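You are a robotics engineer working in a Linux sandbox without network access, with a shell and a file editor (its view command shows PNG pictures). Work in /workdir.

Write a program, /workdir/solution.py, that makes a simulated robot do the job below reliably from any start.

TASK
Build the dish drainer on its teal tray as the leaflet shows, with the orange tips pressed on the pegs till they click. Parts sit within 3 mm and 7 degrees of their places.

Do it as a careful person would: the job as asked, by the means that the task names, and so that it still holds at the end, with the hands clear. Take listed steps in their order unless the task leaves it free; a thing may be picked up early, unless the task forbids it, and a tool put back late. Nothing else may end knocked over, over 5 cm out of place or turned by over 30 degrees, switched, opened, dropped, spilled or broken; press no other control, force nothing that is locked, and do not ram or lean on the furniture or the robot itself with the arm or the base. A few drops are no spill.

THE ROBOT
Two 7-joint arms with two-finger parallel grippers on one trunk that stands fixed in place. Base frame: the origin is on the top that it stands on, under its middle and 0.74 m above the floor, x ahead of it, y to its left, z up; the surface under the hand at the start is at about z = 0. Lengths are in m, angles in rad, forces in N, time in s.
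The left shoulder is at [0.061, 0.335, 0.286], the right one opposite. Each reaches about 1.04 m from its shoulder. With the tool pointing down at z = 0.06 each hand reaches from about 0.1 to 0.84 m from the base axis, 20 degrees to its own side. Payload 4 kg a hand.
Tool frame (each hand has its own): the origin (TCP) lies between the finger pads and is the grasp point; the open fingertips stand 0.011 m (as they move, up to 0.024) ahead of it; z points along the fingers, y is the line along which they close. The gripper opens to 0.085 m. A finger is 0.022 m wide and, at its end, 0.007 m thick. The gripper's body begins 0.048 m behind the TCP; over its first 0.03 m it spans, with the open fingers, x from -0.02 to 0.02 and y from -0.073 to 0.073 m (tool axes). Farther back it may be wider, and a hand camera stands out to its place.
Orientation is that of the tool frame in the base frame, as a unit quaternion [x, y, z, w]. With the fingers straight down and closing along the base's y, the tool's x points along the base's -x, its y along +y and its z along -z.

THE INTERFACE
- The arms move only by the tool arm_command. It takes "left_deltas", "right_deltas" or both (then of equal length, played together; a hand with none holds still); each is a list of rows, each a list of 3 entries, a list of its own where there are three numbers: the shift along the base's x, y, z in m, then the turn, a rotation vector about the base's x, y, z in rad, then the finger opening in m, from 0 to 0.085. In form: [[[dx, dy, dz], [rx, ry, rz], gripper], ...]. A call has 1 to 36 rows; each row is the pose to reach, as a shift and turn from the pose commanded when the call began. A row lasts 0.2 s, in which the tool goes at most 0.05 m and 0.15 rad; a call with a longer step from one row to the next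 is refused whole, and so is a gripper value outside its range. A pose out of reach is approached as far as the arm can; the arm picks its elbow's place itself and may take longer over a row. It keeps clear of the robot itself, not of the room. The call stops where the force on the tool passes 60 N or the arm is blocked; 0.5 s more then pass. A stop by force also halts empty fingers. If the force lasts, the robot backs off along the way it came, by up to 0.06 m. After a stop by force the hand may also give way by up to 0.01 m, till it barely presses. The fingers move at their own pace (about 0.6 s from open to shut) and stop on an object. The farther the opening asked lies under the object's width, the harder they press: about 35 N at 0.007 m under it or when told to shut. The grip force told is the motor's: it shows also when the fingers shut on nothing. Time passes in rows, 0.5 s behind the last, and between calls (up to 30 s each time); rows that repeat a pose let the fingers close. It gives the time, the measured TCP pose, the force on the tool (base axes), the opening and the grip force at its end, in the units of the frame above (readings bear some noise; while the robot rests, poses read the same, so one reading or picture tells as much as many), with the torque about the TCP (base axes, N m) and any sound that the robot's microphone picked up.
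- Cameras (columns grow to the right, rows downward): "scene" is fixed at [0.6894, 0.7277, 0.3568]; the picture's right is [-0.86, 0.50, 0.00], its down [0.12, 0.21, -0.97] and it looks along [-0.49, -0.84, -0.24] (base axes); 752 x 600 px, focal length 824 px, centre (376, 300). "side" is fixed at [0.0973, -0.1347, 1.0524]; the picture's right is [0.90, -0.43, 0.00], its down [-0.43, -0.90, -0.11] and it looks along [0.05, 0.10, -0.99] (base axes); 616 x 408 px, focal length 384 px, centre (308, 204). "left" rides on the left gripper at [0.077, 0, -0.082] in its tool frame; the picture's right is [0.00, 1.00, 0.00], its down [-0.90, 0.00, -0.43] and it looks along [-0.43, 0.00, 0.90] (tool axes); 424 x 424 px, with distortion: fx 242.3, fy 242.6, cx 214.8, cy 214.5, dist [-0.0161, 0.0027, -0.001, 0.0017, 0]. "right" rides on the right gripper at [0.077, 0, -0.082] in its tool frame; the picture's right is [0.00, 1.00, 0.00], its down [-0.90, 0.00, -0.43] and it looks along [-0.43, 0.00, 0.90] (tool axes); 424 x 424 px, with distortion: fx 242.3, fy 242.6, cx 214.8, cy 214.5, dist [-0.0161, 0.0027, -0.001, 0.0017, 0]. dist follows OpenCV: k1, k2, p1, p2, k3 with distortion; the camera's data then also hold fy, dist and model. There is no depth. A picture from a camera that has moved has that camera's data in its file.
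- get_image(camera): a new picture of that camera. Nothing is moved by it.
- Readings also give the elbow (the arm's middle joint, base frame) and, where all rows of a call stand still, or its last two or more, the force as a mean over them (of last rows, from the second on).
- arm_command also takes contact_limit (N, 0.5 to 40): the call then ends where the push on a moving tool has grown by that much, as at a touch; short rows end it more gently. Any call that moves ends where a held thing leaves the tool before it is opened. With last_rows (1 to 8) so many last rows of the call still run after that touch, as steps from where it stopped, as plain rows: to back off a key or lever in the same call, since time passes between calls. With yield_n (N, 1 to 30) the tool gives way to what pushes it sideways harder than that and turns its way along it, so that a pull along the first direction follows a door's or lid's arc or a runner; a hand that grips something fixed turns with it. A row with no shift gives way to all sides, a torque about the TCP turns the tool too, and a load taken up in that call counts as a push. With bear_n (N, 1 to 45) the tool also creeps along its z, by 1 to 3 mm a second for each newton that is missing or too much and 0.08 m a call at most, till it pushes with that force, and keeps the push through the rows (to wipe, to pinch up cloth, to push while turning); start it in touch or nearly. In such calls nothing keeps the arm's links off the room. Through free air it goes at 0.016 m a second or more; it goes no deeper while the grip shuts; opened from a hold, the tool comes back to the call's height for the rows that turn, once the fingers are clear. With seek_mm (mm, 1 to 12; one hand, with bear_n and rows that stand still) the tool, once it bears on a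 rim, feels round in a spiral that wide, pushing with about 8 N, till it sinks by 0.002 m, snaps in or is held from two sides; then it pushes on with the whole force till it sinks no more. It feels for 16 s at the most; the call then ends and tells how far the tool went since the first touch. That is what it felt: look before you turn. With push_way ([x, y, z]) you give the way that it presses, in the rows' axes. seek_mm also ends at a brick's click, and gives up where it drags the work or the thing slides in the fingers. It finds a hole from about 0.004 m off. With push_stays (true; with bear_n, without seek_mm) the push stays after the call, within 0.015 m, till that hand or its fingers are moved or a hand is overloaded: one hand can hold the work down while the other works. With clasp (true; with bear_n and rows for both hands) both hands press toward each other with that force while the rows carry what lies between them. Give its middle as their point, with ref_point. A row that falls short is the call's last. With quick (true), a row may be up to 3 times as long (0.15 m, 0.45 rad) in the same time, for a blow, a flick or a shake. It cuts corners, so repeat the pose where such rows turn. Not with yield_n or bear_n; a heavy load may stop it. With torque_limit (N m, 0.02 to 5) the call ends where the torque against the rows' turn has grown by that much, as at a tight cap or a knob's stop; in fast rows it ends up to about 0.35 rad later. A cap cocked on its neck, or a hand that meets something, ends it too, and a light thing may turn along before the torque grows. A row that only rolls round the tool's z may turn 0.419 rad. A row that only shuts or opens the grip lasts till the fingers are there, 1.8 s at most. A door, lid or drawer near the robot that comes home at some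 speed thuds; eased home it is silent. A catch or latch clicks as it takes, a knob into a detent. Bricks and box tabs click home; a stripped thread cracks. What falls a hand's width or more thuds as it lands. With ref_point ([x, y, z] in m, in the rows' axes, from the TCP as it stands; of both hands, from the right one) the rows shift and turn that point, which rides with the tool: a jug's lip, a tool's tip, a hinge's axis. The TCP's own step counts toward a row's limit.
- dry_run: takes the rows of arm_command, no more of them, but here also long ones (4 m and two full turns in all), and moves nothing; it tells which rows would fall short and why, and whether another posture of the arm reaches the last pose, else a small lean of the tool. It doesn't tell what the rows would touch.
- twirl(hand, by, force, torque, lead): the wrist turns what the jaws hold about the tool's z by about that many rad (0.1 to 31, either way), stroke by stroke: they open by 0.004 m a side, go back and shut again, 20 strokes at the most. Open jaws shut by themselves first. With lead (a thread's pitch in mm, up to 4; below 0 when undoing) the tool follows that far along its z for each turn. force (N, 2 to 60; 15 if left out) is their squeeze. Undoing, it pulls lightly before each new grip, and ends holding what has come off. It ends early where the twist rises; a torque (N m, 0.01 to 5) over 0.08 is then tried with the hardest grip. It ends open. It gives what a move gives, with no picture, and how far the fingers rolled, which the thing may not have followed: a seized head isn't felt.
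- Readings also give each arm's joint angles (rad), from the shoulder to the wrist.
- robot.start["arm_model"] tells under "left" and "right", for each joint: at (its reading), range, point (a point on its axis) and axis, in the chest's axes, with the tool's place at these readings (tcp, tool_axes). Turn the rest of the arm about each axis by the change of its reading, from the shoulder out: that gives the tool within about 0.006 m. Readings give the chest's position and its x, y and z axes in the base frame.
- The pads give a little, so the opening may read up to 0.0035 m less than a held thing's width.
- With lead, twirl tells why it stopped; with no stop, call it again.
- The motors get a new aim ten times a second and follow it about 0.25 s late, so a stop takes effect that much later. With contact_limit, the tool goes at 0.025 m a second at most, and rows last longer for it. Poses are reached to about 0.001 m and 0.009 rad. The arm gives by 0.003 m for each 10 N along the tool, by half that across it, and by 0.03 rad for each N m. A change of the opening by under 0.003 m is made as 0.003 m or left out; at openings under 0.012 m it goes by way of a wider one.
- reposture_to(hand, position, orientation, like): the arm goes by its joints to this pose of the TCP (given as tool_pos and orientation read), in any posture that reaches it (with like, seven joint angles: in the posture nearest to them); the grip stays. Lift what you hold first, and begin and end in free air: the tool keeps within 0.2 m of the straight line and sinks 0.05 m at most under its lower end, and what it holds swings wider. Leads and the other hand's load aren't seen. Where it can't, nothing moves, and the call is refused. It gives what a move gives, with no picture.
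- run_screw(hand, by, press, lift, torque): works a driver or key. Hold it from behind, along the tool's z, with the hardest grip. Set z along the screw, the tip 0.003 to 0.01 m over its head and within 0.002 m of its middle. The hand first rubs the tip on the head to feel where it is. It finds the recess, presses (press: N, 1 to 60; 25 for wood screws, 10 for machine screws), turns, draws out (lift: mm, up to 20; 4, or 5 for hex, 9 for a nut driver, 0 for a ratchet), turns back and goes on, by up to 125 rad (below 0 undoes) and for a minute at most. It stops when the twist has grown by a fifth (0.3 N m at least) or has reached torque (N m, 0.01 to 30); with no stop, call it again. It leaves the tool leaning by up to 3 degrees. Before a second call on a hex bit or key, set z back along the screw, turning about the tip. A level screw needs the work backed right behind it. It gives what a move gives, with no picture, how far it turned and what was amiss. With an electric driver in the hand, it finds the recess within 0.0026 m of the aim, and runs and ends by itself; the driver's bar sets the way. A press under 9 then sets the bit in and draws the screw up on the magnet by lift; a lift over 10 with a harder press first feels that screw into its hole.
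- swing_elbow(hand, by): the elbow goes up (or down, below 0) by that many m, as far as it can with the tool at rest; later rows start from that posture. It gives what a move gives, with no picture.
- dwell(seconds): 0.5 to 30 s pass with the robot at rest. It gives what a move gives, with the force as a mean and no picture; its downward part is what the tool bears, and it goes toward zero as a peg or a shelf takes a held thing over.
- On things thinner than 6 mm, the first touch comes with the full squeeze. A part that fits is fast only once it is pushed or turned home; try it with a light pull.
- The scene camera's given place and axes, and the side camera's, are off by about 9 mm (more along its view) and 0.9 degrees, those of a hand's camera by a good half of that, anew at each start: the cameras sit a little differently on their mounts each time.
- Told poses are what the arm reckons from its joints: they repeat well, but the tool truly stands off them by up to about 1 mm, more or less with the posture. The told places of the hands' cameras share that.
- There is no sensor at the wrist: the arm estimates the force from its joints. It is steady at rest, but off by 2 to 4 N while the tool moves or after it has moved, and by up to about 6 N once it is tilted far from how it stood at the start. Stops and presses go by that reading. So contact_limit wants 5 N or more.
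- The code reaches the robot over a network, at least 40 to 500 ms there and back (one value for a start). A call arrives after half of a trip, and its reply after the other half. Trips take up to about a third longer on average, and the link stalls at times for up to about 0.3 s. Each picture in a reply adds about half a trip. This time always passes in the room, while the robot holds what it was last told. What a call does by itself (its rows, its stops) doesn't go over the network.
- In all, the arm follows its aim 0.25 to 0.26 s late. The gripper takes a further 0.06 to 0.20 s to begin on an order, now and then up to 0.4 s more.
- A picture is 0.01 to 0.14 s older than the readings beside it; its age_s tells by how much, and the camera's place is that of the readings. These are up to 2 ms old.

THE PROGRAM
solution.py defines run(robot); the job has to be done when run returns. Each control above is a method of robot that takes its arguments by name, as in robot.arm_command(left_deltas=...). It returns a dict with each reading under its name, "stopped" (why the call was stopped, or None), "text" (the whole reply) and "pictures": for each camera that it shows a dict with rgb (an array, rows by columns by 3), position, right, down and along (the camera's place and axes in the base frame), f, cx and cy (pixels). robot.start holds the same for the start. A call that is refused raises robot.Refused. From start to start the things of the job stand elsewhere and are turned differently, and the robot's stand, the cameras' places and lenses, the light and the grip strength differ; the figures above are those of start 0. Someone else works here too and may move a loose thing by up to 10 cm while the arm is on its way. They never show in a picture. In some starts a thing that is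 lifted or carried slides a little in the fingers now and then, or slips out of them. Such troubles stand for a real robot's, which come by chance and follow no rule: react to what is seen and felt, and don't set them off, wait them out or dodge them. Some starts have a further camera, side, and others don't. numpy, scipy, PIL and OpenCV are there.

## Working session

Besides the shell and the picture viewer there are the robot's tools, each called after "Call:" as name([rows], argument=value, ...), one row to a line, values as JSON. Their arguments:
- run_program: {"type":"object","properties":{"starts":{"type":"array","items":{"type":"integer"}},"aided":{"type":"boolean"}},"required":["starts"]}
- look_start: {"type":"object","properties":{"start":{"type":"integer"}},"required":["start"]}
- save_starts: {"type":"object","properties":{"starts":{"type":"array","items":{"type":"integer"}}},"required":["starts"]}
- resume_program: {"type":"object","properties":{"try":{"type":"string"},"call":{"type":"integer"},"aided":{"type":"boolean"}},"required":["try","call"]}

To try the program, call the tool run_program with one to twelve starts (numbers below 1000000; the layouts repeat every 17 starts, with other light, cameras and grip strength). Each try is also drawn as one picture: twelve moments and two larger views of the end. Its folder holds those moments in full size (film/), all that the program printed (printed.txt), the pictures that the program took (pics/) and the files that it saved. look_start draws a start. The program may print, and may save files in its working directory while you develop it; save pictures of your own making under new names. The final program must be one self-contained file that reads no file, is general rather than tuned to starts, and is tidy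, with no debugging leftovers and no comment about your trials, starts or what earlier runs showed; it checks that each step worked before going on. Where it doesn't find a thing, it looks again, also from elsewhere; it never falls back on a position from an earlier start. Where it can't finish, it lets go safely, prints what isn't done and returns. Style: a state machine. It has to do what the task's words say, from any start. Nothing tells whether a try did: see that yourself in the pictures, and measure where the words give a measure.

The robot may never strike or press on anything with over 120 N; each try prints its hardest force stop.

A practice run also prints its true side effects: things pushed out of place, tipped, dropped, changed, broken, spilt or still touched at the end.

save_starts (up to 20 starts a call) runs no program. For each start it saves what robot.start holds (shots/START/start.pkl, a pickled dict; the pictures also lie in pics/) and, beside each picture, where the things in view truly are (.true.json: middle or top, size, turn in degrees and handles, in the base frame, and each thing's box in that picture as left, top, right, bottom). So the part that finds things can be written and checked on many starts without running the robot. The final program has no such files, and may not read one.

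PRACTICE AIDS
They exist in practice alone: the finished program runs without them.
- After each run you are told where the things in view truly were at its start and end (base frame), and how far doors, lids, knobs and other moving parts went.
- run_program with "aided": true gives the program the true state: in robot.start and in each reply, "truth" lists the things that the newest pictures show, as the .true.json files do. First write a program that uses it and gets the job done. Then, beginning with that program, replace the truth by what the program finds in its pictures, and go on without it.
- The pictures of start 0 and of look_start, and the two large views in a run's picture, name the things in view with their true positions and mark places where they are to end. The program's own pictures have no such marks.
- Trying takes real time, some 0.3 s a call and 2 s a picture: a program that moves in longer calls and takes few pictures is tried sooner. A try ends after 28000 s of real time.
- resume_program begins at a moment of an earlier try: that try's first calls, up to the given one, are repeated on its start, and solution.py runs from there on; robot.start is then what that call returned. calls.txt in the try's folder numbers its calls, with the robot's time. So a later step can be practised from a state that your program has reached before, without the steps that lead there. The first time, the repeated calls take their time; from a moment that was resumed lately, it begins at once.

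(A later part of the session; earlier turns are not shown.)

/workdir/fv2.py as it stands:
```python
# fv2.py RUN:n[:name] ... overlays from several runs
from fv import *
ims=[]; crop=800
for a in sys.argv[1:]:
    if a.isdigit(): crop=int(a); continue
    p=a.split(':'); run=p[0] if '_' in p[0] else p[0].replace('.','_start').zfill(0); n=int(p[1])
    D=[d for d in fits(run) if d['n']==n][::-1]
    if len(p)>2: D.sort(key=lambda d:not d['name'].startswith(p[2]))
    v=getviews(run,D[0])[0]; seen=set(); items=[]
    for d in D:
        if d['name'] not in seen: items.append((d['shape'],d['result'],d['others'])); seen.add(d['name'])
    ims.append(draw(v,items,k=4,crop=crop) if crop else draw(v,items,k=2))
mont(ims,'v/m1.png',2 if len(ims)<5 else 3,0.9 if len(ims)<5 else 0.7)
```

Call:
run_program(starts=[0,3,4,6,1,2,5,7], aided=true)

```text
start 0: the program crashed; ended at 1166 s after 600 calls; force stops 0; side effects: none; picture: runs/013_start0/film.png
truly, at the start (base frame, m): drainer tray middle [0.325, 0.011, 0.017], turned -82.0 degrees; plate hoop middle [0.233, 0.318, 0.053], turned -78.0 degrees; plate hoop middle [0.241, 0.279, 0.053], turned -78.0 degrees; plate hoop middle [0.249, 0.24, 0.053], turned -78.0 degrees; plate hoop middle [0.258, 0.201, 0.053], turned -78.0 degrees; cup peg middle [0.205, -0.311, 0.061], turned -100.0 degrees; cup peg middle [0.248, -0.319, 0.061], turned -100.0 degrees; cup peg middle [0.291, -0.327, 0.061], turned -100.0 degrees; cutlery cup middle [0.463, -0.346, 0.039], turned -152.0 degrees; cup divider middle [0.337, -0.335, 0.055], turned -100.0 degrees; peg tip middle [0.417, -0.22, 0.009], turned -153.0 degrees; peg tip middle [0.264, -0.17, 0.009], turned 68.0 degrees; peg tip middle [0.132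, -0.019, 0.009], turned -49.0 degrees; dish drainer leaflet middle [0.606, 0.016, 0.133], turned -89.0 degrees; peg block middle [0.272, -0.323, 0.014], turned -100.0 degrees; hoop block middle [0.245, 0.26, 0.013], turned -78.0 degrees
truly, at the end (base frame, m): drainer tray middle [0.279, -0.011, 0.022], turned -77.0 degrees; plate hoop middle [0.275, 0.005, 0.064], turned -77.0 degrees; plate hoop middle [0.268, 0.036, 0.062], turned -77.0 degrees; plate hoop middle [0.261, 0.067, 0.061], turned 103.0 degrees; plate hoop middle [0.253, 0.098, 0.06], turned -77.0 degrees; cup peg middle [0.32, -0.177, 0.006], turned -159.0 degrees; cup peg middle [0.536, -0.336, 0.008], turned 89.0 degrees; cup peg middle [0.246, -0.054, 0.073], turned 125.0 degrees; cutlery cup middle [0.326, -0.096, 0.061], turned -76.0 degrees; cup divider middle [0.105, -0.129, 0.004], turned -83.0 degrees; peg tip middle [0.586, -0.338, 0.009], turned 87.0 degrees; peg tip middle [0.263, -0.171, 0.009], turned 71.0 degrees; peg tip middle [0.477, 0.314, 0.009], turned -42.0 degrees; hoop block middle [0.245, 0.26, 0.013], turned -78.0 degrees; tile shard middle [0.265, -0.569, 0.007], turned -37.0 degrees; tile shard middle [0.27, -0.471, 0.007], turned -94.0 degrees
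divider:press!; divider:press!; divider:press!; divider:carry!; divider:carry!; divider:carry!; divider:carry!; divider:carry>set down; divider:set_down>lost divider; peg 3:carry!; peg 3:recover>lost peg; peg 3:choose>lost peg; peg 3:press!; peg 3:press!; peg 3:carry>lost tray; tip 1:align>lost tray; tip 1:press!; tip 1:press!; tip 1:press!; tip 1:press!; tip 1:press!; tip 1:press!; tip 1:carry>set down; tip 1:set_down>lost tip; tip 2:grasp>lost tip; tip 2:insert>lost tray; tip 2:align!; tip 2:align!; tip 2:align!; tip 2:align!; tip 2:align!; tip 2:carry>set down; tip 2:set_down>lost tip; tip 
too many calls

start 3: the program ran to its end; ended at 957 s after 380 calls; force stops 0; side effects: none; picture: runs/013_start3/film.png
truly, at the start (base frame, m): drainer tray middle [0.323, -0.004, 0.017], turned -88.0 degrees; plate hoop middle [0.33, 0.331, 0.053], turned -60.0 degrees; plate hoop middle [0.35, 0.296, 0.053], turned -60.0 degrees; plate hoop middle [0.37, 0.262, 0.053], turned -60.0 degrees; plate hoop middle [0.39, 0.227, 0.053], turned -60.0 degrees; cup peg middle [0.18, -0.328, 0.061], turned -92.0 degrees; cup peg middle [0.224, -0.33, 0.061], turned -92.0 degrees; cup peg middle [0.268, -0.331, 0.061], turned -92.0 degrees; cutlery cup middle [0.166, -0.002, 0.039], turned -147.0 degrees; cup divider middle [0.314, -0.333, 0.055], turned -92.0 degrees; peg tip middle [0.435, -0.207, 0.009], turned -11.0 degrees; peg tip middle [0.429, 0.073, 0.009], turned -36.0 degrees; peg tip middle [0.157, -0.092, 0.009], turned 49.0 degrees; tile shard middle [0.455, -0.473, 0.007], turned -38.0 degrees; tile shard middle [0.447, -0.566, 0.007], turned -100.0 degrees; dish drainer leaflet middle [0.575, -0.016, 0.133], turned -90.0 degrees
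truly, at the end (base frame, m): drainer tray middle [0.323, -0.004, 0.017], turned -88.0 degrees; plate hoop middle [0.323, 0.008, 0.059], turned -88.0 degrees; plate hoop middle [0.322, 0.04, 0.059], turned -89.0 degrees; plate hoop middle [0.321, 0.072, 0.059], turned -88.0 degrees; plate hoop middle [0.32, 0.104, 0.059], turned -88.0 degrees; cup peg middle [0.128, -0.143, 0.006], turned -143.0 degrees; cup peg middle [0.275, -0.293, 0.006], turned -92.0 degrees; cup peg middle [0.366, -0.039, 0.067], turned -165.0 degrees; cutlery cup middle [0.297, -0.059, 0.063], turned -66.0 degrees; cup divider middle [0.314, -0.333, 0.055], turned -92.0 degrees; peg tip middle [0.435, -0.207, 0.009], turned -11.0 degrees; peg tip middle [0.366, -0.039, 0.116], turned -24.0 degrees; peg tip middle [0.157, -0.092, 0.009], turned 49.0 degrees; soap pump middle [0.375, 0.705, 0.079], turned -90.0 degrees; tile shard middle [0.265, -0.569, 0.007], turned -37.0 degrees; soap pump middle [0.435, 0.705, 0.079], turned -90.0 degrees
Not done: cutlery cup, divider, peg 2, peg 3, tip 2, tip 3.
cutlery cup:carry!; cutlery cup:recover>lost cup; cutlery cup:grasp>lost cup; cutlery cup:choose>lost cup; cutlery cup:choose>lost cup; peg 2:check>lost peg; peg 2:align>lost tray; peg 2:align>set down; peg 2:set_down>lost peg; peg 2:choose>lost peg; peg 2:find!; peg 2:choose>lost peg; peg 2:find!; peg 3:choose>lost peg; peg 3:find!; peg 3:choose>lost peg; peg 3:find!; peg 3:choose>lost peg; peg 3:find!; peg 3:choose>lost peg; peg 3:find!; tip 1:approach!

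start 4: the program ran to its end; ended at 671 s after 374 calls; force stops 0; side effects: none; picture: runs/013_start4/film.png
truly, at the start (base frame, m): drainer tray middle [0.285, -0.026, 0.017], turned 81.0 degrees; plate hoop middle [0.365, 0.373, 0.053], turned -127.0 degrees; plate hoop middle [0.341, 0.341, 0.053], turned -127.0 degrees; plate hoop middle [0.317, 0.309, 0.053], turned -127.0 degrees; plate hoop middle [0.293, 0.277, 0.053], turned -127.0 degrees; cup peg middle [0.231, -0.297, 0.061], turned -90.0 degrees; cup peg middle [0.275, -0.297, 0.061], turned -90.0 degrees; cup peg middle [0.319, -0.297, 0.061], turned -90.0 degrees; cutlery cup middle [0.137, 0.125, 0.039], turned 26.0 degrees; cup divider middle [0.366, -0.297, 0.055], turned -90.0 degrees; peg tip middle [0.145, 0.205, 0.009], turned 141.0 degrees; peg tip middle [0.155, -0.202, 0.009], turned -54.0 degrees; peg tip middle [0.4, -0.216, 0.009], turned 43.0 degrees; tile shard middle [0.405, -0.423, 0.007], turned -38.0 degrees; dish drainer leaflet middle [0.547, -0.023, 0.133], turned -85.0 degrees; tile shard middle [0.397, -0.516, 0.007], turned -100.0 degrees
truly, at the end (base frame, m): drainer tray middle [0.285, -0.026, 0.017], turned 81.0 degrees; plate hoop middle [0.269, -0.133, 0.059], turned 82.0 degrees; plate hoop middle [0.274, -0.101, 0.059], turned 81.0 degrees; plate hoop middle [0.279, -0.07, 0.059], turned -98.0 degrees; plate hoop middle [0.283, -0.038, 0.059], turned -99.0 degrees; cup peg middle [0.332, 0.003, 0.067], turned -55.0 degrees; cup peg middle [0.097, -0.014, 0.006], turned -127.0 degrees; cup peg middle [0.249, 0.015, 0.067], turned -8.0 degrees; cutlery cup middle [0.275, 0.073, 0.053], turned 81.0 degrees; cup divider middle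 [0.274, 0.073, 0.065], turned -99.0 degrees; peg tip middle [0.145, 0.205, 0.009], turned 141.0 degrees; peg tip middle [0.332, 0.003, 0.116], turned -22.0 degrees; peg tip middle [0.249, 0.016, 0.116], turned 89.0 degrees; tile shard middle [0.215, -0.519, 0.007], turned -37.0 degrees; tile shard middle [0.307, -0.519, 0.007], turned -94.0 degrees; trivet frame middle [0.28, -0.69, 0.01], turned -90.0 degrees
Not done: peg 2, tip 2.
peg 2:align!; peg 2:align!; peg 2:align!; peg 2:carry!; peg 2:align!; peg 2:align!; peg 2:align!; peg 2:carry>set down; peg 2:set_down>lost peg; peg 3:approach>lost peg

start 6: the program ran to its end; ended at 600 s after 308 calls; force stops 0; side effects: none; picture: runs/013_start6/film.png
truly, at the start (base frame, m): drainer tray middle [0.294, 0.093, 0.017], turned -62.0 degrees; plate hoop middle [0.3, 0.436, 0.053], turned -97.0 degrees; plate hoop middle [0.294, 0.396, 0.053], turned -97.0 degrees; plate hoop middle [0.289, 0.357, 0.053], turned -97.0 degrees; plate hoop middle [0.284, 0.317, 0.053], turned -97.0 degrees; cup peg middle [0.262, -0.206, 0.061], turned -90.0 degrees; cup peg middle [0.306, -0.206, 0.061], turned -90.0 degrees; cup peg middle [0.35, -0.206, 0.061], turned -90.0 degrees; cutlery cup middle [0.177, -0.289, 0.039], turned -79.0 degrees; cup divider middle [0.396, -0.206, 0.055], turned -90.0 degrees; peg tip middle [0.473, -0.159, 0.009], turned 74.0 degrees; peg tip middle [0.292, -0.136, 0.009], turned -21.0 degrees; peg tip middle [0.476, -0.083, 0.009], turned 117.0 degrees; peg block middle [0.33, -0.206, 0.014], turned -90.0 degrees; dish drainer leaflet middle [0.615, -0.019, 0.133], turned -92.0 degrees; tile shard middle [0.455, -0.373, 0.007], turned -38.0 degrees
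truly, at the end (base frame, m): drainer tray middle [0.293, 0.095, 0.017], turned -62.0 degrees; plate hoop middle [0.258, 0.162, 0.059], turned 118.0 degrees; plate hoop middle [0.272, 0.133, 0.059], turned -62.0 degrees; plate hoop middle [0.287, 0.105, 0.059], turned -62.0 degrees; plate hoop middle [0.242, 0.19, 0.059], turned -62.0 degrees; cup peg middle [0.272, 0.043, 0.067], turned -61.0 degrees; cup peg middle [0.3, -0.01, 0.067], turned -63.0 degrees; cup peg middle [0.347, 0.083, 0.067], turned 28.0 degrees; cutlery cup middle [0.36, 0.022, 0.053], turned -62.0 degrees; cup divider middle [0.36, 0.022, 0.065], turned -62.0 degrees; peg tip middle [0.347, 0.083, 0.116], turned 105.0 degrees; peg tip middle [0.272, 0.043, 0.116], turned -2.0 degrees; peg tip middle [0.3, -0.01, 0.116], turned 141.0 degrees; tile shard middle [0.265, -0.469, 0.007], turned -37.0 degrees; trivet frame middle [0.33, -0.64, 0.01], turned -90.0 degrees; tile shard middle [0.357, -0.469, 0.007], turned -94.0 degrees
The dish drainer is built.
cutlery cup:press!

start 1: the program ran to its end; ended at 598 s after 330 calls; force stops 0; side effects: none; picture: runs/013_start1/film.png
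truly, at the start (base frame, m): drainer tray middle [0.286, 0.007, 0.017], turned -88.0 degrees; plate hoop middle [0.23, 0.351, 0.053], turned -75.0 degrees; plate hoop middle [0.24, 0.312, 0.053], turned -75.0 degrees; plate hoop middle [0.25, 0.274, 0.053], turned -75.0 degrees; plate hoop middle [0.261, 0.235, 0.053], turned -75.0 degrees; cup peg middle [0.196, -0.379, 0.061], turned -58.0 degrees; cup peg middle [0.233, -0.356, 0.061], turned -58.0 degrees; cup peg middle [0.271, -0.332, 0.061], turned -58.0 degrees; cutlery cup middle [0.129, -0.196, 0.039], turned -94.0 degrees; cup divider middle [0.31, -0.308, 0.055], turned -58.0 degrees; peg tip middle [0.159, 0.047, 0.009], turned 168.0 degrees; peg tip middle [0.499, 0.188, 0.009], turned -25.0 degrees; peg tip middle [0.122, 0.167, 0.009], turned 98.0 degrees; dish drainer leaflet middle [0.554, -0.063, 0.133], turned -89.0 degrees; tile shard middle [0.405, -0.474, 0.007], turned -38.0 degrees; peg block middle [0.254, -0.343, 0.014], turned -58.0 degrees
truly, at the end (base frame, m): drainer tray middle [0.284, 0.008, 0.017], turned -89.0 degrees; plate hoop middle [0.283, 0.018, 0.059], turned -89.0 degrees; plate hoop middle [0.283, 0.05, 0.059], turned -89.0 degrees; plate hoop middle [0.282, 0.086, 0.059], turned -89.0 degrees; plate hoop middle [0.281, 0.118, 0.059], turned -89.0 degrees; cup peg middle [0.242, -0.029, 0.067], turned 109.0 degrees; cup peg middle [0.244, -0.089, 0.067], turned 33.0 degrees; cup peg middle [0.326, -0.027, 0.067], turned 2.0 degrees; cutlery cup middle [0.311, -0.088, 0.053], turned -89.0 degrees; cup divider middle [0.311, -0.088, 0.065], turned -89.0 degrees; peg tip middle [0.326, -0.027, 0.116], turned 122.0 degrees; peg tip middle [0.242, -0.029, 0.116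], turned -65.0 degrees; peg tip middle [0.244, -0.089, 0.116], turned 74.0 degrees; tile shard middle [0.215, -0.569, 0.007], turned -37.0 degrees; tile shard middle [0.306, -0.569, 0.007], turned -94.0 degrees; tile shard middle [0.22, -0.471, 0.007], turned -94.0 degrees
The dish drainer is built.
peg 2:press!

start 2: the program ran to its end; ended at 755 s after 389 calls; force stops 0; side effects: none; picture: runs/013_start2/film.png
truly, at the start (base frame, m): drainer tray middle [0.234, 0.091, 0.017], turned -111.0 degrees; plate hoop middle [0.28, 0.423, 0.053], turned -61.0 degrees; plate hoop middle [0.299, 0.388, 0.053], turned -61.0 degrees; plate hoop middle [0.318, 0.353, 0.053], turned -61.0 degrees; plate hoop middle [0.338, 0.318, 0.053], turned -61.0 degrees; cup peg middle [0.167, -0.215, 0.061], turned -95.0 degrees; cup peg middle [0.211, -0.218, 0.061], turned -95.0 degrees; cup peg middle [0.255, -0.222, 0.061], turned -95.0 degrees; cutlery cup middle [0.243, -0.116, 0.039], turned -92.0 degrees; cup divider middle [0.301, -0.226, 0.055], turned -95.0 degrees; peg tip middle [0.197, 0.3, 0.009], turned 83.0 degrees; peg tip middle [0.376, -0.161, 0.009], turned -100.0 degrees; peg tip middle [0.435, 0.217, 0.009], turned 28.0 degrees; dish drainer leaflet middle [0.568, 0.118, 0.133], turned -88.0 degrees; peg block middle [0.235, -0.22, 0.014], turned -95.0 degrees; hoop block middle [0.309, 0.371, 0.013], turned -61.0 degrees
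truly, at the end (base frame, m): drainer tray middle [0.234, 0.091, 0.017], turned -111.0 degrees; plate hoop middle [0.238, 0.102, 0.059], turned -110.0 degrees; plate hoop middle [0.25, 0.132, 0.059], turned -111.0 degrees; plate hoop middle [0.272, 0.192, 0.059], turned -111.0 degrees; plate hoop middle [0.261, 0.162, 0.059], turned -111.0 degrees; cup peg middle [0.182, 0.072, 0.067], turned -81.0 degrees; cup peg middle [0.114, 0.035, 0.023], turned -119.0 degrees; cup peg middle [0.261, 0.042, 0.067], turned -22.0 degrees; cutlery cup middle [0.224, -0.007, 0.053], turned -111.0 degrees; cup divider middle [0.224, -0.008, 0.065], turned -111.0 degrees; peg tip middle [0.182, 0.072, 0.116], turned 122.0 degrees; peg tip middle [0.261, 0.042, 0.116], turned -65.0 degrees; peg tip middle [0.151, -0.089, 0.009], turned -32.0 degrees; trivet frame middle [0.28, -0.64, 0.01], turned -90.0 degrees; tile shard middle [0.215, -0.469, 0.007], turned -37.0 degrees; soap pump middle [0.325, 0.805, 0.079], turned -90.0 degrees
Not done: tip 2.
cutlery cup:align!; cutlery cup:recover>lost cup; tip 2:press!; tip 2:press!; tip 2:press!; tip 2:press!; tip 2:press!; tip 2:press!; tip 2:press!; tip 2:carry>set down; tip 2:set_down>lost tip

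start 5: the program ran to its end; ended at 662 s after 312 calls; force stops 0; side effects: none; picture: runs/013_start5/film.png
truly, at the start (base frame, m): drainer tray middle [0.284, 0.11, 0.017], turned -98.0 degrees; plate hoop middle [0.369, 0.422, 0.053], turned -79.0 degrees; plate hoop middle [0.377, 0.383, 0.053], turned -79.0 degrees; plate hoop middle [0.384, 0.344, 0.053], turned -79.0 degrees; plate hoop middle [0.392, 0.304, 0.053], turned -79.0 degrees; cup peg middle [0.156, -0.23, 0.061], turned -93.0 degrees; cup peg middle [0.2, -0.233, 0.061], turned -93.0 degrees; cup peg middle [0.244, -0.235, 0.061], turned -93.0 degrees; cutlery cup middle [0.338, -0.113, 0.039], turned -73.0 degrees; cup divider middle [0.29, -0.238, 0.055], turned -93.0 degrees; peg tip middle [0.155, 0.016, 0.009], turned 55.0 degrees; peg tip middle [0.165, 0.07, 0.009], turned 43.0 degrees; peg tip middle [0.236, 0.285, 0.009], turned -100.0 degrees; dish drainer leaflet middle [0.523, 0.042, 0.133], turned -98.0 degrees; hoop block middle [0.381, 0.363, 0.013], turned -79.0 degrees; peg block middle [0.224, -0.234, 0.014], turned -93.0 degrees
truly, at the end (base frame, m): drainer tray middle [0.284, 0.11, 0.017], turned -98.0 degrees; plate hoop middle [0.286, 0.122, 0.059], turned -98.0 degrees; plate hoop middle [0.29, 0.153, 0.059], turned -98.0 degrees; plate hoop middle [0.294, 0.185, 0.059], turned -98.0 degrees; plate hoop middle [0.299, 0.217, 0.059], turned -98.0 degrees; cup peg middle [0.237, 0.08, 0.067], turned 9.0 degrees; cup peg middle [0.229, 0.02, 0.067], turned -111.0 degrees; cup peg middle [0.321, 0.068, 0.067], turned -10.0 degrees; cutlery cup middle [0.296, 0.011, 0.053], turned -98.0 degrees; cup divider middle [0.467, -0.287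, 0.004], turned -98.0 degrees; peg tip middle [0.229, 0.02, 0.116], turned 51.0 degrees; peg tip middle [0.321, 0.068, 0.116], turned 15.0 degrees; peg tip middle [0.237, 0.08, 0.116], turned -93.0 degrees; trivet frame middle [0.28, -0.64, 0.01], turned -90.0 degrees; tile shard middle [0.215, -0.469, 0.007], turned -37.0 degrees; tile shard middle [0.307, -0.469, 0.007], turned -94.0 degrees
Not done: divider.
divider:carry!; divider:carry!; divider:carry!; divider:carry!; divider:carry!; divider:carry!; divider:carry!; divider:carry>set down; divider:set_down>lost divider

start 7: the program ran to its end; ended at 1161 s after 530 calls; force stops 0; side effects: none; picture: runs/013_start7/film.png
truly, at the start (base frame, m): drainer tray middle [0.182, 0.008, 0.017], turned -100.0 degrees; plate hoop middle [0.302, 0.315, 0.053], turned -99.0 degrees; plate hoop middle [0.295, 0.276, 0.053], turned -99.0 degrees; plate hoop middle [0.289, 0.236, 0.053], turned -99.0 degrees; plate hoop middle [0.283, 0.197, 0.053], turned -99.0 degrees; cup peg middle [0.185, -0.323, 0.061], turned -85.0 degrees; cup peg middle [0.229, -0.319, 0.061], turned -85.0 degrees; cup peg middle [0.273, -0.315, 0.061], turned -85.0 degrees; cutlery cup middle [0.123, -0.205, 0.039], turned 36.0 degrees; cup divider middle [0.319, -0.31, 0.055], turned -85.0 degrees; peg tip middle [0.038, 0.222, 0.009], turned -85.0 degrees; peg tip middle [0.33, 0.014, 0.009], turned 51.0 degrees; peg tip middle [0.039, -0.228, 0.009], turned -111.0 degrees; dish drainer leaflet middle [0.499, -0.008, 0.133], turned -96.0 degrees; tile shard middle [0.355, -0.474, 0.007], turned -38.0 degrees; tile shard middle [0.347, -0.566, 0.007], turned -100.0 degrees
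truly, at the end (base frame, m): drainer tray middle [0.182, 0.008, 0.017], turned -100.0 degrees; plate hoop middle [0.183, 0.02, 0.059], turned -100.0 degrees; plate hoop middle [0.189, 0.051, 0.059], turned -100.0 degrees; plate hoop middle [0.195, 0.083, 0.059], turned 80.0 degrees; plate hoop middle [0.2, 0.114, 0.059], turned -100.0 degrees; cup peg middle [0.134, -0.02, 0.067], turned -26.0 degrees; cup peg middle [0.123, -0.079, 0.067], turned -67.0 degrees; cup peg middle [0.216, -0.035, 0.067], turned -1.0 degrees; cutlery cup middle [0.191, -0.088, 0.058], turned 81.0 degrees; cup divider middle [0.455, -0.285, 0.047], turned -100.0 degrees; peg tip middle [0.134, -0.02, 0.116], turned -65.0 degrees; peg tip middle [0.216, -0.035, 0.116], turned 50.0 degrees; peg tip middle [0.123, -0.079, 0.116], turned -118.0 degrees; soap pump middle [0.275, 0.705, 0.079], turned -90.0 degrees; soap pump middle [0.335, 0.705, 0.079], turned -90.0 degrees; tile shard middle [0.256, -0.569, 0.007], turned -94.0 degrees
Not done: cutlery cup, divider.
cutlery cup:carry!; cutlery cup:recover>lost cup; divider:press!; divider:press!; divider:press!; divider:press!; divider:press!; divider:align>set down; divider:set_down>lost divider; peg 2:press!; peg 2:align>lost tray; peg 2:press!; peg 2:press!; tip 3:approach!; cutlery cup:inspect>lost cup; cutlery cup:choose>lost cup; cutlery cup:grasp>lost cup; cutlery cup:grasp>lost cup; cutlery cup:grasp>lost cup
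```

```bash
cd /workdir; cat > lg.sh <<'E'
# lg.sh RUN 'slot' [N] : the log of one slot
awk -v p="==== $2" 'index($0,"====") {on=index($0,p)>0} on' runs/${1/./_start}/log.txt | sed -e 's/ cpu[0-9.]*//; s/^ *//; s/  */ /g; s/\[ /[/g; s/the force on the tool changed.*//; s/ttilt/tt/' | head -${3:-40} | cut -c1-${4:-150}
E
bash lg.sh 013.0 divider 48; echo; bash lg.sh 013.5 divider 14
```

```text
choose -> APPROACH #148 t300 ==== divider right lean 0 cost 0.5 at [334. -337. 8.] tilt 0.6
#150 peg stand ok q0.76 s369 d[1.2 1. 1.4] r0.7 tilt 0.1 err [-1.3 0. 1.5] tt 0
#150 divider ok q0.77 s45 d[0.1 -0.1 -0.4] r0.4 tilt 0.3 err [-1.4 -0.7 0.7] tt 0
approach -> GRASP #150 t305 
#153 divider ok q0.80 s59 d[0. -0.1 -1. ] r1.0 tilt 1.2 err [-1.5 -1.5 -0.3] tt 0
grasp -> CARRY #155 t312 
#157 tray ok q0.82 s165 d[0.3 0.2 -0. ] r0.2 tilt 0.0 err [-0.5 -0.5 -1.4] tt 0
#157 cup ok q0.84 s95 d[-0.3 -0. 0.1] r0.5 tilt 0.5 err [-1. -0.8 1. ] tt 0
#157 divider ok q0.72(0.64/0.72) s77 d[1.3 -7. -1.9] r4.2 tilt 4.1 err [0.4 -6.3 -2.2] tt 1
carry -> ALIGN #157 t315 misfit [7.7 2. 119.3] lean 3.6 w12.0
#159 tray ok q0.83 s174 d[-0.1 0.2 0.1] r0.0 tilt 0.0 err [-0.6 -0.3 -1.3] tt 0
#159 cup ok q0.82 s99 d[-0. 0.1 -0.1] r0.3 tilt 0.4 err [-1. -0.6 1. ] tt 0
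#159 divider ok q0.69(0.69/0.75) s76 d[0. 0.4 0.2] r0.1 tilt 0.4 err [0.5 -5.5 -2.8] tt 3
#161 tray ok q0.82 s174 d[0.1 -0.2 0.1] r0.1 tilt 0.0 err [-0.5 -0.5 -1.2] tt 0
#161 cup ok q0.80 s96 d[0.1 0.2 -0.4] r0.4 tilt 0.2 err [-0.8 -0.8 0.6] tt 0
#161 divider ok q0.77(0.70/0.77) s80 d[0.3 3.3 0.7] r1.9 tilt 1.4 err [-0. -4.2 -2.2] tt 3
#163 tray ok q0.82 s174 d[-0.2 -0. 0.2] r0.1 tilt 0.0 err [-0.6 -0.5 -1.1] tt 0
#163 cup ok q0.78 s98 d[-0.1 0.1 -0.5] r0.2 tilt 0.2 err [-1. -0.7 0.3] tt 0
#163 divider ok q0.77(0.69/0.77) s81 d[0.1 2.9 -0. ] r2.0 tilt 0.4 err [0.1 -4. -2. ] tt 1
#165 tray ok q0.82 s173 d[0.2 -0.1 -0.2] r0.1 tilt 0.0 err [-0.4 -0.7 -1.3] tt 0
#165 cup ok q0.83 s97 d[0.1 -0. 0.2] r0.1 tilt 0.2 err [-0.8 -0.8 0.3] tt 0
#165 divider ok q0.72(0.72/0.75) s77 d[0.2 0.4 0.1] r0.2 tilt 2.0 err [0. -5.4 -2.5] tt 1
align -> INSERT #165 t323 misfit [3.2 -0.8 77.6] lean 1.7 w12.0
#166 play {'contact_limit': 7} off [0.1 1.3 72.8] F[0.8, 0.2, 0.5] w12.0 stopped in row 8 (right hand): 
#167 play {'bear_n': 10, 'seek_mm': 4, 'push_way': [0, 0, -1]} off [-1.9 -4.6 -7.6] F[4.7, 0.9, 7.0] w12.0 SHORT [-0.124, 0.545, -1.114, 1.899, 0.543,
insert -> PRESS #167 t342 misfit [3.2 -0.8 77.6] lean 1.7 w12.0 left 63.2
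#168 play {'bear_n': 12, 'push_way': [0, 0, -1]} off [-0.5 0.7 -0.8] F[4.1, 0.2, 11.0] w12.0 
#170 play {'bear_n': 25, 'push_way': [0, 0, -1]} off [1.1 0. -5.8] F[2.5, -2.8, 19.3] w12.0 
press RAISED Blocked() line raise Blocked
left 56.4
recover -> CARRY #172 t349 
#174 tray ok q0.83 s169 d[-0.4 0.1 -0.1] r0.0 tilt 0.1 err [-0.8 -0.5 -1.4] tt 0
#174 cup ok q0.85 s93 d[0.1 -0.2 0.1] r0.6 tilt 0.4 err [-0.9 -0.9 0.4] tt 0
#174 divider ok q0.72(0.61/0.72) s95 d[-1.6 14.8 3.4] r10.0 tilt 9.9 err [0.1 -8.4 -4.5] tt 19
carry -> ALIGN #174 t351 misfit [-15.4 -0.2 124.3] lean 10.1 w12.0
#176 tray ok q0.86 s151 d[0.1 -0.1 0.3] r0.1 tilt 0.0 err [-0.7 -0.6 -1.1] tt 0
#176 cup ok q0.82 s102 d[0.1 0. 0.4] r0.3 tilt 0.5 err [-0.8 -0.8 1. ] tt 0
#176 divider ok q0.81(0.73/0.81) s108 d[-0.9 9.1 -1. ] r8.7 tilt 8.6 err [0.1 -7.1 -3.5] tt 9
#178 tray ok q0.87 s143 d[0.4 0.1 -0.1] r0.0 tilt 0.0 err [-0.3 -0.5 -1.2] tt 0
#178 cup ok q0.81 s107 d[0.1 0.2 -0.4] r0.3 tilt 0.3 err [-0.4 -0.6 0.5] tt 0
#178 divider ok q0.80(0.72/0.80) s109 d[0.6 2.4 0. ] r1.3 tilt 1.3 err [0.2 -6.2 -2.9] tt 0
#180 tray ok q0.86 s142 d[-0.2 0.2 0.2] r0.1 tilt 0.1 err [-0.6 -0.2 -1. ] tt 0
#180 cup ok q0.81 s108 d[0. -0. -0.] r0.2 tilt 0.3 err [-0.6 -0.4 0.8] tt 0
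#180 divider ok q0.74(0.74/0.80) s108 d[0.1 0.6 -0.1] r0.2 tilt 1.2 err [-0.2 -7.2 -2.7] tt 1
#182 tray ok q0.87 s143 d[-0.1 -0.1 -0.2] r0.1 tilt 0.0 err [-0.6 -0.3 -1.2] tt 0
#182 cup ok q0.80 s107 d[-0. 0.2 -0.3] r0.1 tilt 0.3 err [-0.7 -0.4 0.1] tt 0
#182 divider ok q0.80(0.74/0.80) s109 d[0.4 0.6 -0.3] r0.5 tilt 0.3 err [0.7 -6.9 -3.3] tt 0
align -> INSERT #182 t358 misfit [-0.5 0.6 77.9] lean 0.6 w12.0

choose -> APPROACH #134 t309 ==== divider right lean 8 cost 1.2 at [291. -241. 10.] tilt 0.7
#140 peg stand ok q0.70 s388 d[-1.4 1.6 0. ] r0.6 tilt 0.1 err [-0.7 -1.5 1.1] tt 0
#140 divider ok q0.75 s49 d[-0.6 0. -0.7] r1.0 tilt 0.5 err [-1.2 -1.8 -0. ] tt 0
approach -> GRASP #140 t327 
#143 divider ok q0.75 s64 d[1.3 -0.2 -0.7] r1.7 tilt 1.2 err [-0.4 -2.6 -0.8] tt 0
grasp -> CARRY #145 t336 
#147 tray ok q0.82 s154 d[1.1 -1.1 0.6] r0.2 tilt 0.1 err [0.4 -1. -1.3] tt 0
#147 cup ok q0.80 s96 d[-0. 0.1 -0. ] r0.3 tilt 0.2 err [0.8 -1. 1.1] tt 0
#147 divider NO q0.36(0.33/0.36) s92 d[-0.1 -3.1 -1.4] r0.7 tilt 0.7 err [0.4 -2.7 -1.2] tt 1
carry RAISED Blocked() line return self.sight() or State.ALIGN
recover -> CARRY #148 t342 
#150 tray ok q0.83 s153 d[-0.1 0.1 0. ] r0.0 tilt 0.1 err [0.4 -0.9 -1.3] tt 0
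#150 cup ok q0.77 s97 d[-0. -0.1 0.2] r0.1 tilt 0.3 err [0.7 -1. 1.3] tt 0
#150 divider NO q0.36(0.33/0.36) s92 d[-0.5 -3.8 -1.7] r1.0 tilt 1.0 err [0.5 -2.8 -1.2] tt 1
```

```bash
cd /workdir; python fv2.py 640 013.0:153:div 013.0:157:div 013.0:165:div 013.5:143:div 013.5:147:div 013.0:150:div && echo ok
```

```text
ok
```

View /workdir/v/m1.png

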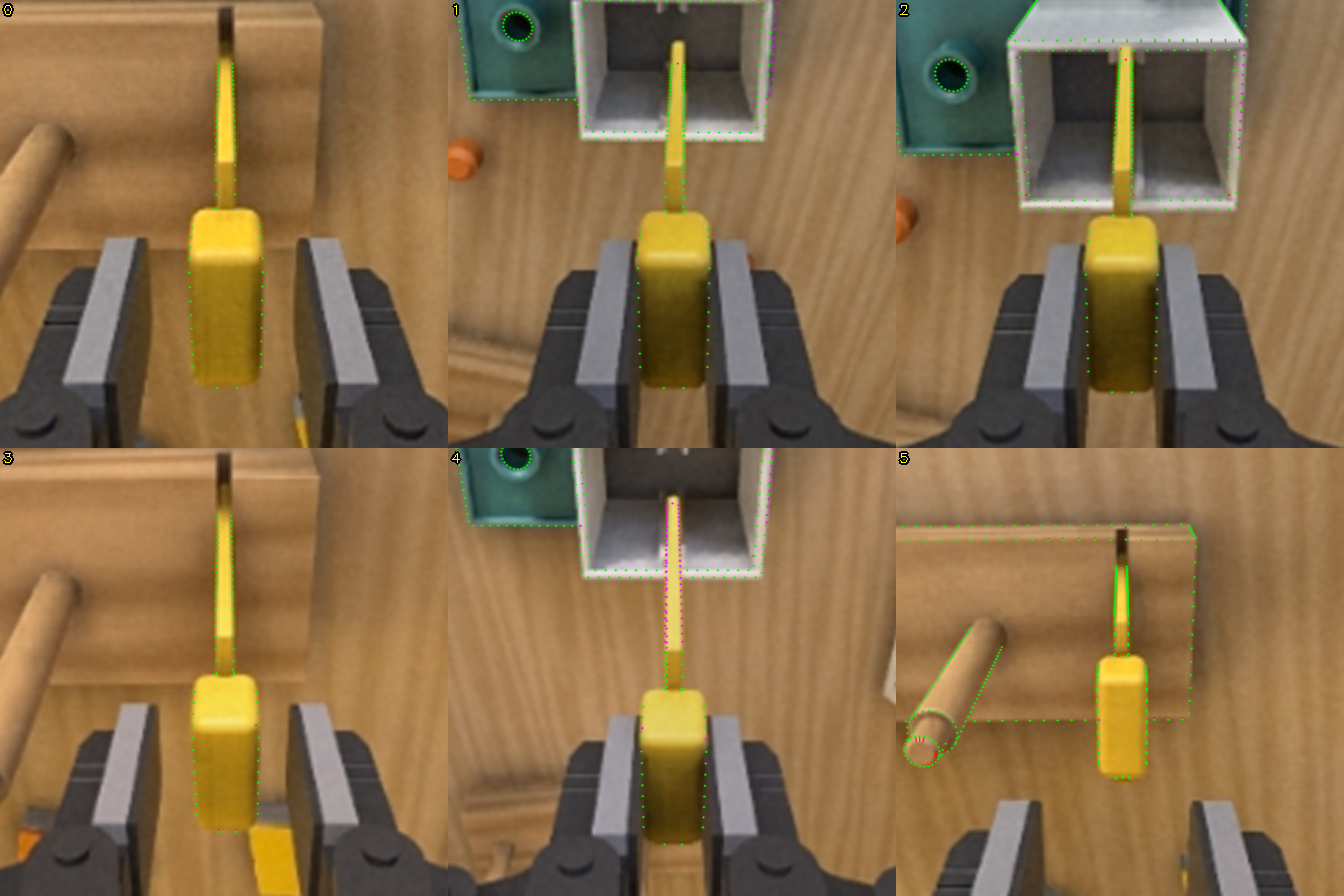

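```bash
cd /workdir; bash lg.sh 013.4 "peg 2" 20; echo; bash lg.sh 013.3 "cutlery" 32 170; echo; bash lg.sh 013.7 cutlery 30 170
```

```text
choose -> APPROACH #208 t393 ==== peg 2 right lean 16 cost 0.8 at [275. -296. 9.] tilt 0.1
#210 peg stand ok q0.68 s218 d[0.3 -0.9 0.3] r0.1 tilt 0.1 err [0. -1.7 1.2] tt 0
#210 peg ok q0.61 s78 d[-0.1 0.4 -1.4] r0.8 tilt 0.8 err [-0.8 -0.9 -1.1] tt 0
approach -> GRASP #210 t398 
#213 peg ok q0.62 s90 d[0.2 -0.2 0.4] r0.3 tilt 0.9 err [-0.7 -1. -0.8] tt 0
grasp -> CARRY #215 t405 
#217 tray ok q0.64 s169 d[-3.2 -0.4 -0.3] r0.3 tilt 0.4 err [-1.7 -2.1 -1.7] tt 0
#217 peg ok q0.53(0.44/0.53) s112 d[0.9 -1.1 5.4] r12.0 tilt 4.6 err [5.1 -1.8 5. ] tt 1
carry -> CARRY #217 t409 misfit [1.5 3.8 132.8] lean 4.5 w12.0
#219 tray ok q0.71 s171 d[0.6 0.2 0.3] r0.0 tilt 0.4 err [-1.1 -1.9 -1.3] tt 0
#219 peg ok q0.57(0.45/0.57) s112 d[0.4 -0.8 0.7] r0.9 tilt 0.7 err [5.7 -1.9 5.6] tt 3
carry -> ALIGN #219 t412 misfit [0.6 -0.6 127.9] lean 0.6 w12.0
#221 tray ok q0.66 s148 d[-1.2 0.6 -0.6] r0.3 tilt 0.2 err [-2.3 -1.5 -2. ] tt 0
#221 peg ok q0.58(0.51/0.58) s111 d[0.6 -0.5 0.3] r0.7 tilt 0.6 err [5.3 -1.8 5.2] tt 4
#223 tray ok q0.64 s136 d[-0.1 -0.3 0.2] r0.1 tilt 0.1 err [-2.4 -1.7 -1.8] tt 0
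#223 peg ok q0.53(0.45/0.53) s111 d[0.5 -0.7 0. ] r1.3 tilt 0.7 err [5.1 -2. 5.1] tt 4
#225 tray ok q0.63 s136 d[-0.2 0.2 0.1] r0.1 tilt 0.2 err [-2.6 -1.5 -1.7] tt 0
#225 peg ok q0.52(0.46/0.52) s111 d[2.8 -0.8 0.6] r3.5 tilt 1.2 err [5.7 -1.9 5.4] tt 5
#227 tray ok q0.62 s140 d[-0.1 -0.2 0.2] r0.1 tilt 0.2 err [-2.7 -1.7 -1.5] tt 0
#227 peg ok q0.61(0.50/0.61) s111 d[7.6 -0.4 8.4] r17.6 tilt 17.4 err [-3.1 -1.6 11.5] tt 6

choose -> APPROACH #128 t283 ==== cutlery cup left lean 0 cost 0.2 at [166. -3. 0.] tilt 0.5
#130 cup ok q0.76 s123 d[-0.5 2. 0.6] r0.6 tilt 0.5 err [-0.4 0.6 0.7] tt 0
approach -> GRASP #130 t287 
#133 cup ok q0.58 s142 d[-0.2 0.7 0. ] r0.2 tilt 0.4 err [-0.6 1.3 0.7] tt 0
grasp -> CARRY #135 t297 
#136 play {} off [-19.1 4.5 1.5] F[-2.4, 1.3, -0.6] w43.9 stopped in row 12 (left hand): the held thing left the tool; the commanded thud
carry RAISED Blocked() line self.travel(hand, lifted(self.tool_over_seat(self.slot.depth + 0.03), self.riding(hand)))
recover -> FIND #137 t302 
search cup 
search cup q0.00 s0 [182. -244. 0.] t0 | q0.00 s0 [182. -244. 0.] t0 | q0.00 s0 [182. -244. 0.] t0 | q0.00 s0 [182. -244. 0.] t0 | q0.00 s0 [182. -244. 0.] t0
search cup q0.32 s34 [-33. -12. 34.] t90 | q0.29 s96 [4. -30. 34.] t90 | q0.27 s98 [-22. 26. 33.] t90 | q0.22 s157 [312. 681. 26.] t90 | q0.22 s41 [-37. 9. 34.] t90
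search cup q0.50 s117 [248. -66. 37.] t90 | q0.44 s101 [285. -82. 79.] t180 | q0.39 s207 [286. -78. -2.] t0 | q0.38 s126 [245. -67. 27.] t90 | q0.34 s116 [320. -107. 28.]
find -> CHOOSE #153 t333 
choose -> APPROACH #153 t333 ==== cutlery cup left lean 60 cost 6.1 at [248. -66. 37.] tilt 90.2
#159 cup ok q0.69 s76 d[-0.2 -1. 10. ] r0.5 tilt 90.2 err [-1.7 1.3 -26.4] tt 0
approach -> GRASP #159 t376 
#161 play {'contact_limit': 12} off [3.2 -1.2 10.1] F[-2.2, 1.8, -0.2] w68.9 stopped in row 12 (left hand): 
#162 cup NO q0.10 s68 d[0.7 3.6 -2.2] r0.8 tilt 90.2 err [6.3 -8.7 -20.4] tt 23
grasp -> FIND #162 t383 
search cup q0.44 s195 [326. -61. 36.] t90 | q0.34 s295 [285. -50. 0.] t0 | q0.33 s149 [273. -107. 29.] t90 | q0.30 s158 [304. 56. 36.] t90 | q0.25 s129 [285. -105. 35.] t
search cup q0.57 s75 [289. 54. 27.] t90 | q0.56 s96 [289. 55. 34.] t90 | q0.48 s125 [290. -53. 77.] t180 | q0.45 s196 [326. -62. 37.] t90 | q0.43 s192 [305. -37. 26.] t90
find -> CHOOSE #169 t398 
choose -> FIND #169 t398 
search cup q0.37 s143 [303. -36. 36.] t90 | q0.30 s287 [267. -67. -1.] t0 | q0.29 s186 [243. -67. 33.] t90 | q0.28 s191 [269. -115. 35.] t90 | q0.28 s296 [284. -61. 1.] t
search cup q0.38 s150 [277. -79. 77.] t180 | q0.38 s176 [324. -59. 33.] t90 | q0.35 s198 [316. -88. 29.] t91 | q0.33 s204 [262. -120. 27.] t91 | q0.29 s81 [357. 26. 34.] 
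search cup q0.49 s126 [299. -31. 30.] t90 | q0.47 s251 [283. -57. 7.] t0 | q0.42 s244 [278. -65. 1.] t0 | q0.41 s136 [246. -57. 29.] t90 | q0.37 s238 [278. -66. 3.] t0
search cup q0.49 s123 [299. -31. 29.] t90 | q0.46 s252 [283. -57. 7.] t0 | q0.42 s221 [313. -89. 31.] t90 | q0.42 s243 [278. -66. 1.] t0 | q0.25 s21 [277. 70. 27.] t90
find -> CHOOSE #190 t491 
choose -> FIND #190 t491 
search cup q0.34 s150 [252. -54. 29.] t90 | q0.33 s291 [266. -55. -1.] t1 | q0.31 s292 [281. -63. 1.] t0 | q0.30 s281 [285. -64. 0.] t0 | q0.27 s272 [284. -65. 0.] t0
search cup q0.43 s135 [278. -65. 80.] t180 | q0.33 s273 [289. -65. 2.] t0 | q0.27 s290 [272. -59. 1.] t0 | q0.18 s39 [328. 30. 26.] t90 | q0.14 s38 [331. 106. 27.] t90
search cup q0.36 s283 [282. -52. 2.] t0 | q0.29 s275 [285. -52. 0.] t0 | q0.25 s284 [274. -63. 0.] t0 | q0.23 s276 [280. -62. 0.] t0 | q0.23 s285 [280. -62. 0.] t0

choose -> APPROACH #125 t290 ==== cutlery cup left lean 0 cost 1.8 at [122. -207. 1.] tilt 0.9
#127 cup ok q0.76 s122 d[-0.4 1.5 -0.2] r0.4 tilt 0.6 err [-1.2 0.3 0.6] tt 0
approach -> GRASP #127 t294 
#130 cup ok q0.53 s143 d[-0.2 0.6 -0.4] r0.4 tilt 0.5 err [-1.3 0.6 0.3] tt 0
grasp -> CARRY #132 t304 
#133 play {} off [-57.3 -99.8 2.1] F[-1.5, -1.1, -0.7] w44.2 stopped in row 5 (left hand): the held thing left the tool; the commanded p thud
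carry RAISED Blocked() line self.travel(hand, lifted(self.tool_over_seat(self.slot.depth + 0.03), self.riding(hand)))
recover -> FIND #134 t307 
search cup 
search cup q0.00 s0 [-18. -342. 0.] t0 | q0.00 s0 [-18. -342. 0.] t0 | q0.00 s0 [-18. -342. 0.] t0 | q0.00 s0 [-18. -342. 0.] t0 | q0.00 s0 [-18. -342. 0.] t0
search cup q0.74 s231 [120. -206. 1.] t1 | q0.73 s230 [120. -206. 1.] t1 | q0.57 s169 [145. -241. 37.] t90 | q0.52 s164 [142. -191. 28.] t90 | q0.41 s170 [136. -241. 27.]
find -> CHOOSE #150 t343 
choose -> APPROACH #150 t343 ==== cutlery cup left lean 0 cost 2.2 at [120. -206. 1.] tilt 0.6
#155 cup ok q0.78 s123 d[0.4 -0.5 0. ] r0.4 tilt 0.4 err [-1.4 0.2 1.4] tt 0
approach -> GRASP #155 t364 
#158 cup ok q0.59 s143 d[0.2 0.2 -0.8] r0.2 tilt 0.4 err [-1.3 0.3 0.6] tt 0
grasp -> CARRY #160 t374 
#162 tray ok q0.71 s122 d[0.4 0.8 0.1] r0.1 tilt 0.1 err [-0.9 0.8 -0.7] tt 0
#162 cup ok q0.58(0.58/0.62) s143 d[-0.2 -0.2 -0.7] r0.4 tilt 0.4 err [-1.4 -0.6 -0.1] tt 1
carry -> ALIGN #162 t377 misfit [-0.7 0.7 125. ] lean 0.4 w54.1
#164 tray ok q0.68 s90 d[-0.3 0.1 -0.6] r0.1 tilt 0.2 err [-1.2 0.9 -1.4] tt 0
#164 cup ok q0.60(0.60/0.62) s143 d[-0. 0.1 -0.7] r0.5 tilt 0.3 err [-1.2 0.2 -0.6] tt 1
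#166 tray ok q0.67 s89 d[-0.3 -0.2 0.1] r0.1 tilt 0.2 err [-1.5 0.7 -1.2] tt 0
#166 cup ok q0.57(0.57/0.61) s143 d[-0.4 -0.3 0.1] r0.2 tilt 0.7 err [-0.8 0.1 0.4] tt 1
align -> INSERT #166 t385 misfit [0. -0. 16.9] lean 0.5 w54.1
#167 play {'contact_limit': 7} off [-0.1 -0.1 3.3] F[0.7, -0.2, 1.9] w54.1 stopped in row 8 (left hand): 
insert -> PRESS #167 t389 misfit [0. -0. 16.9] lean 0.5 w54.1 left 1.3
#168 tray NO q0.56 s78 d[-0.3 0.2 -0.1] r0.3 tilt 0.2 err [-1.5 0.7 -1.2] tt 0
#168 cup ok q0.59 s126 d[0.8 0.2 0.4] r0.7 tilt 0.5 err [-0.8 0.2 -0. ] tt 1
press -> RELEASE #168 t389 left 1.3
```

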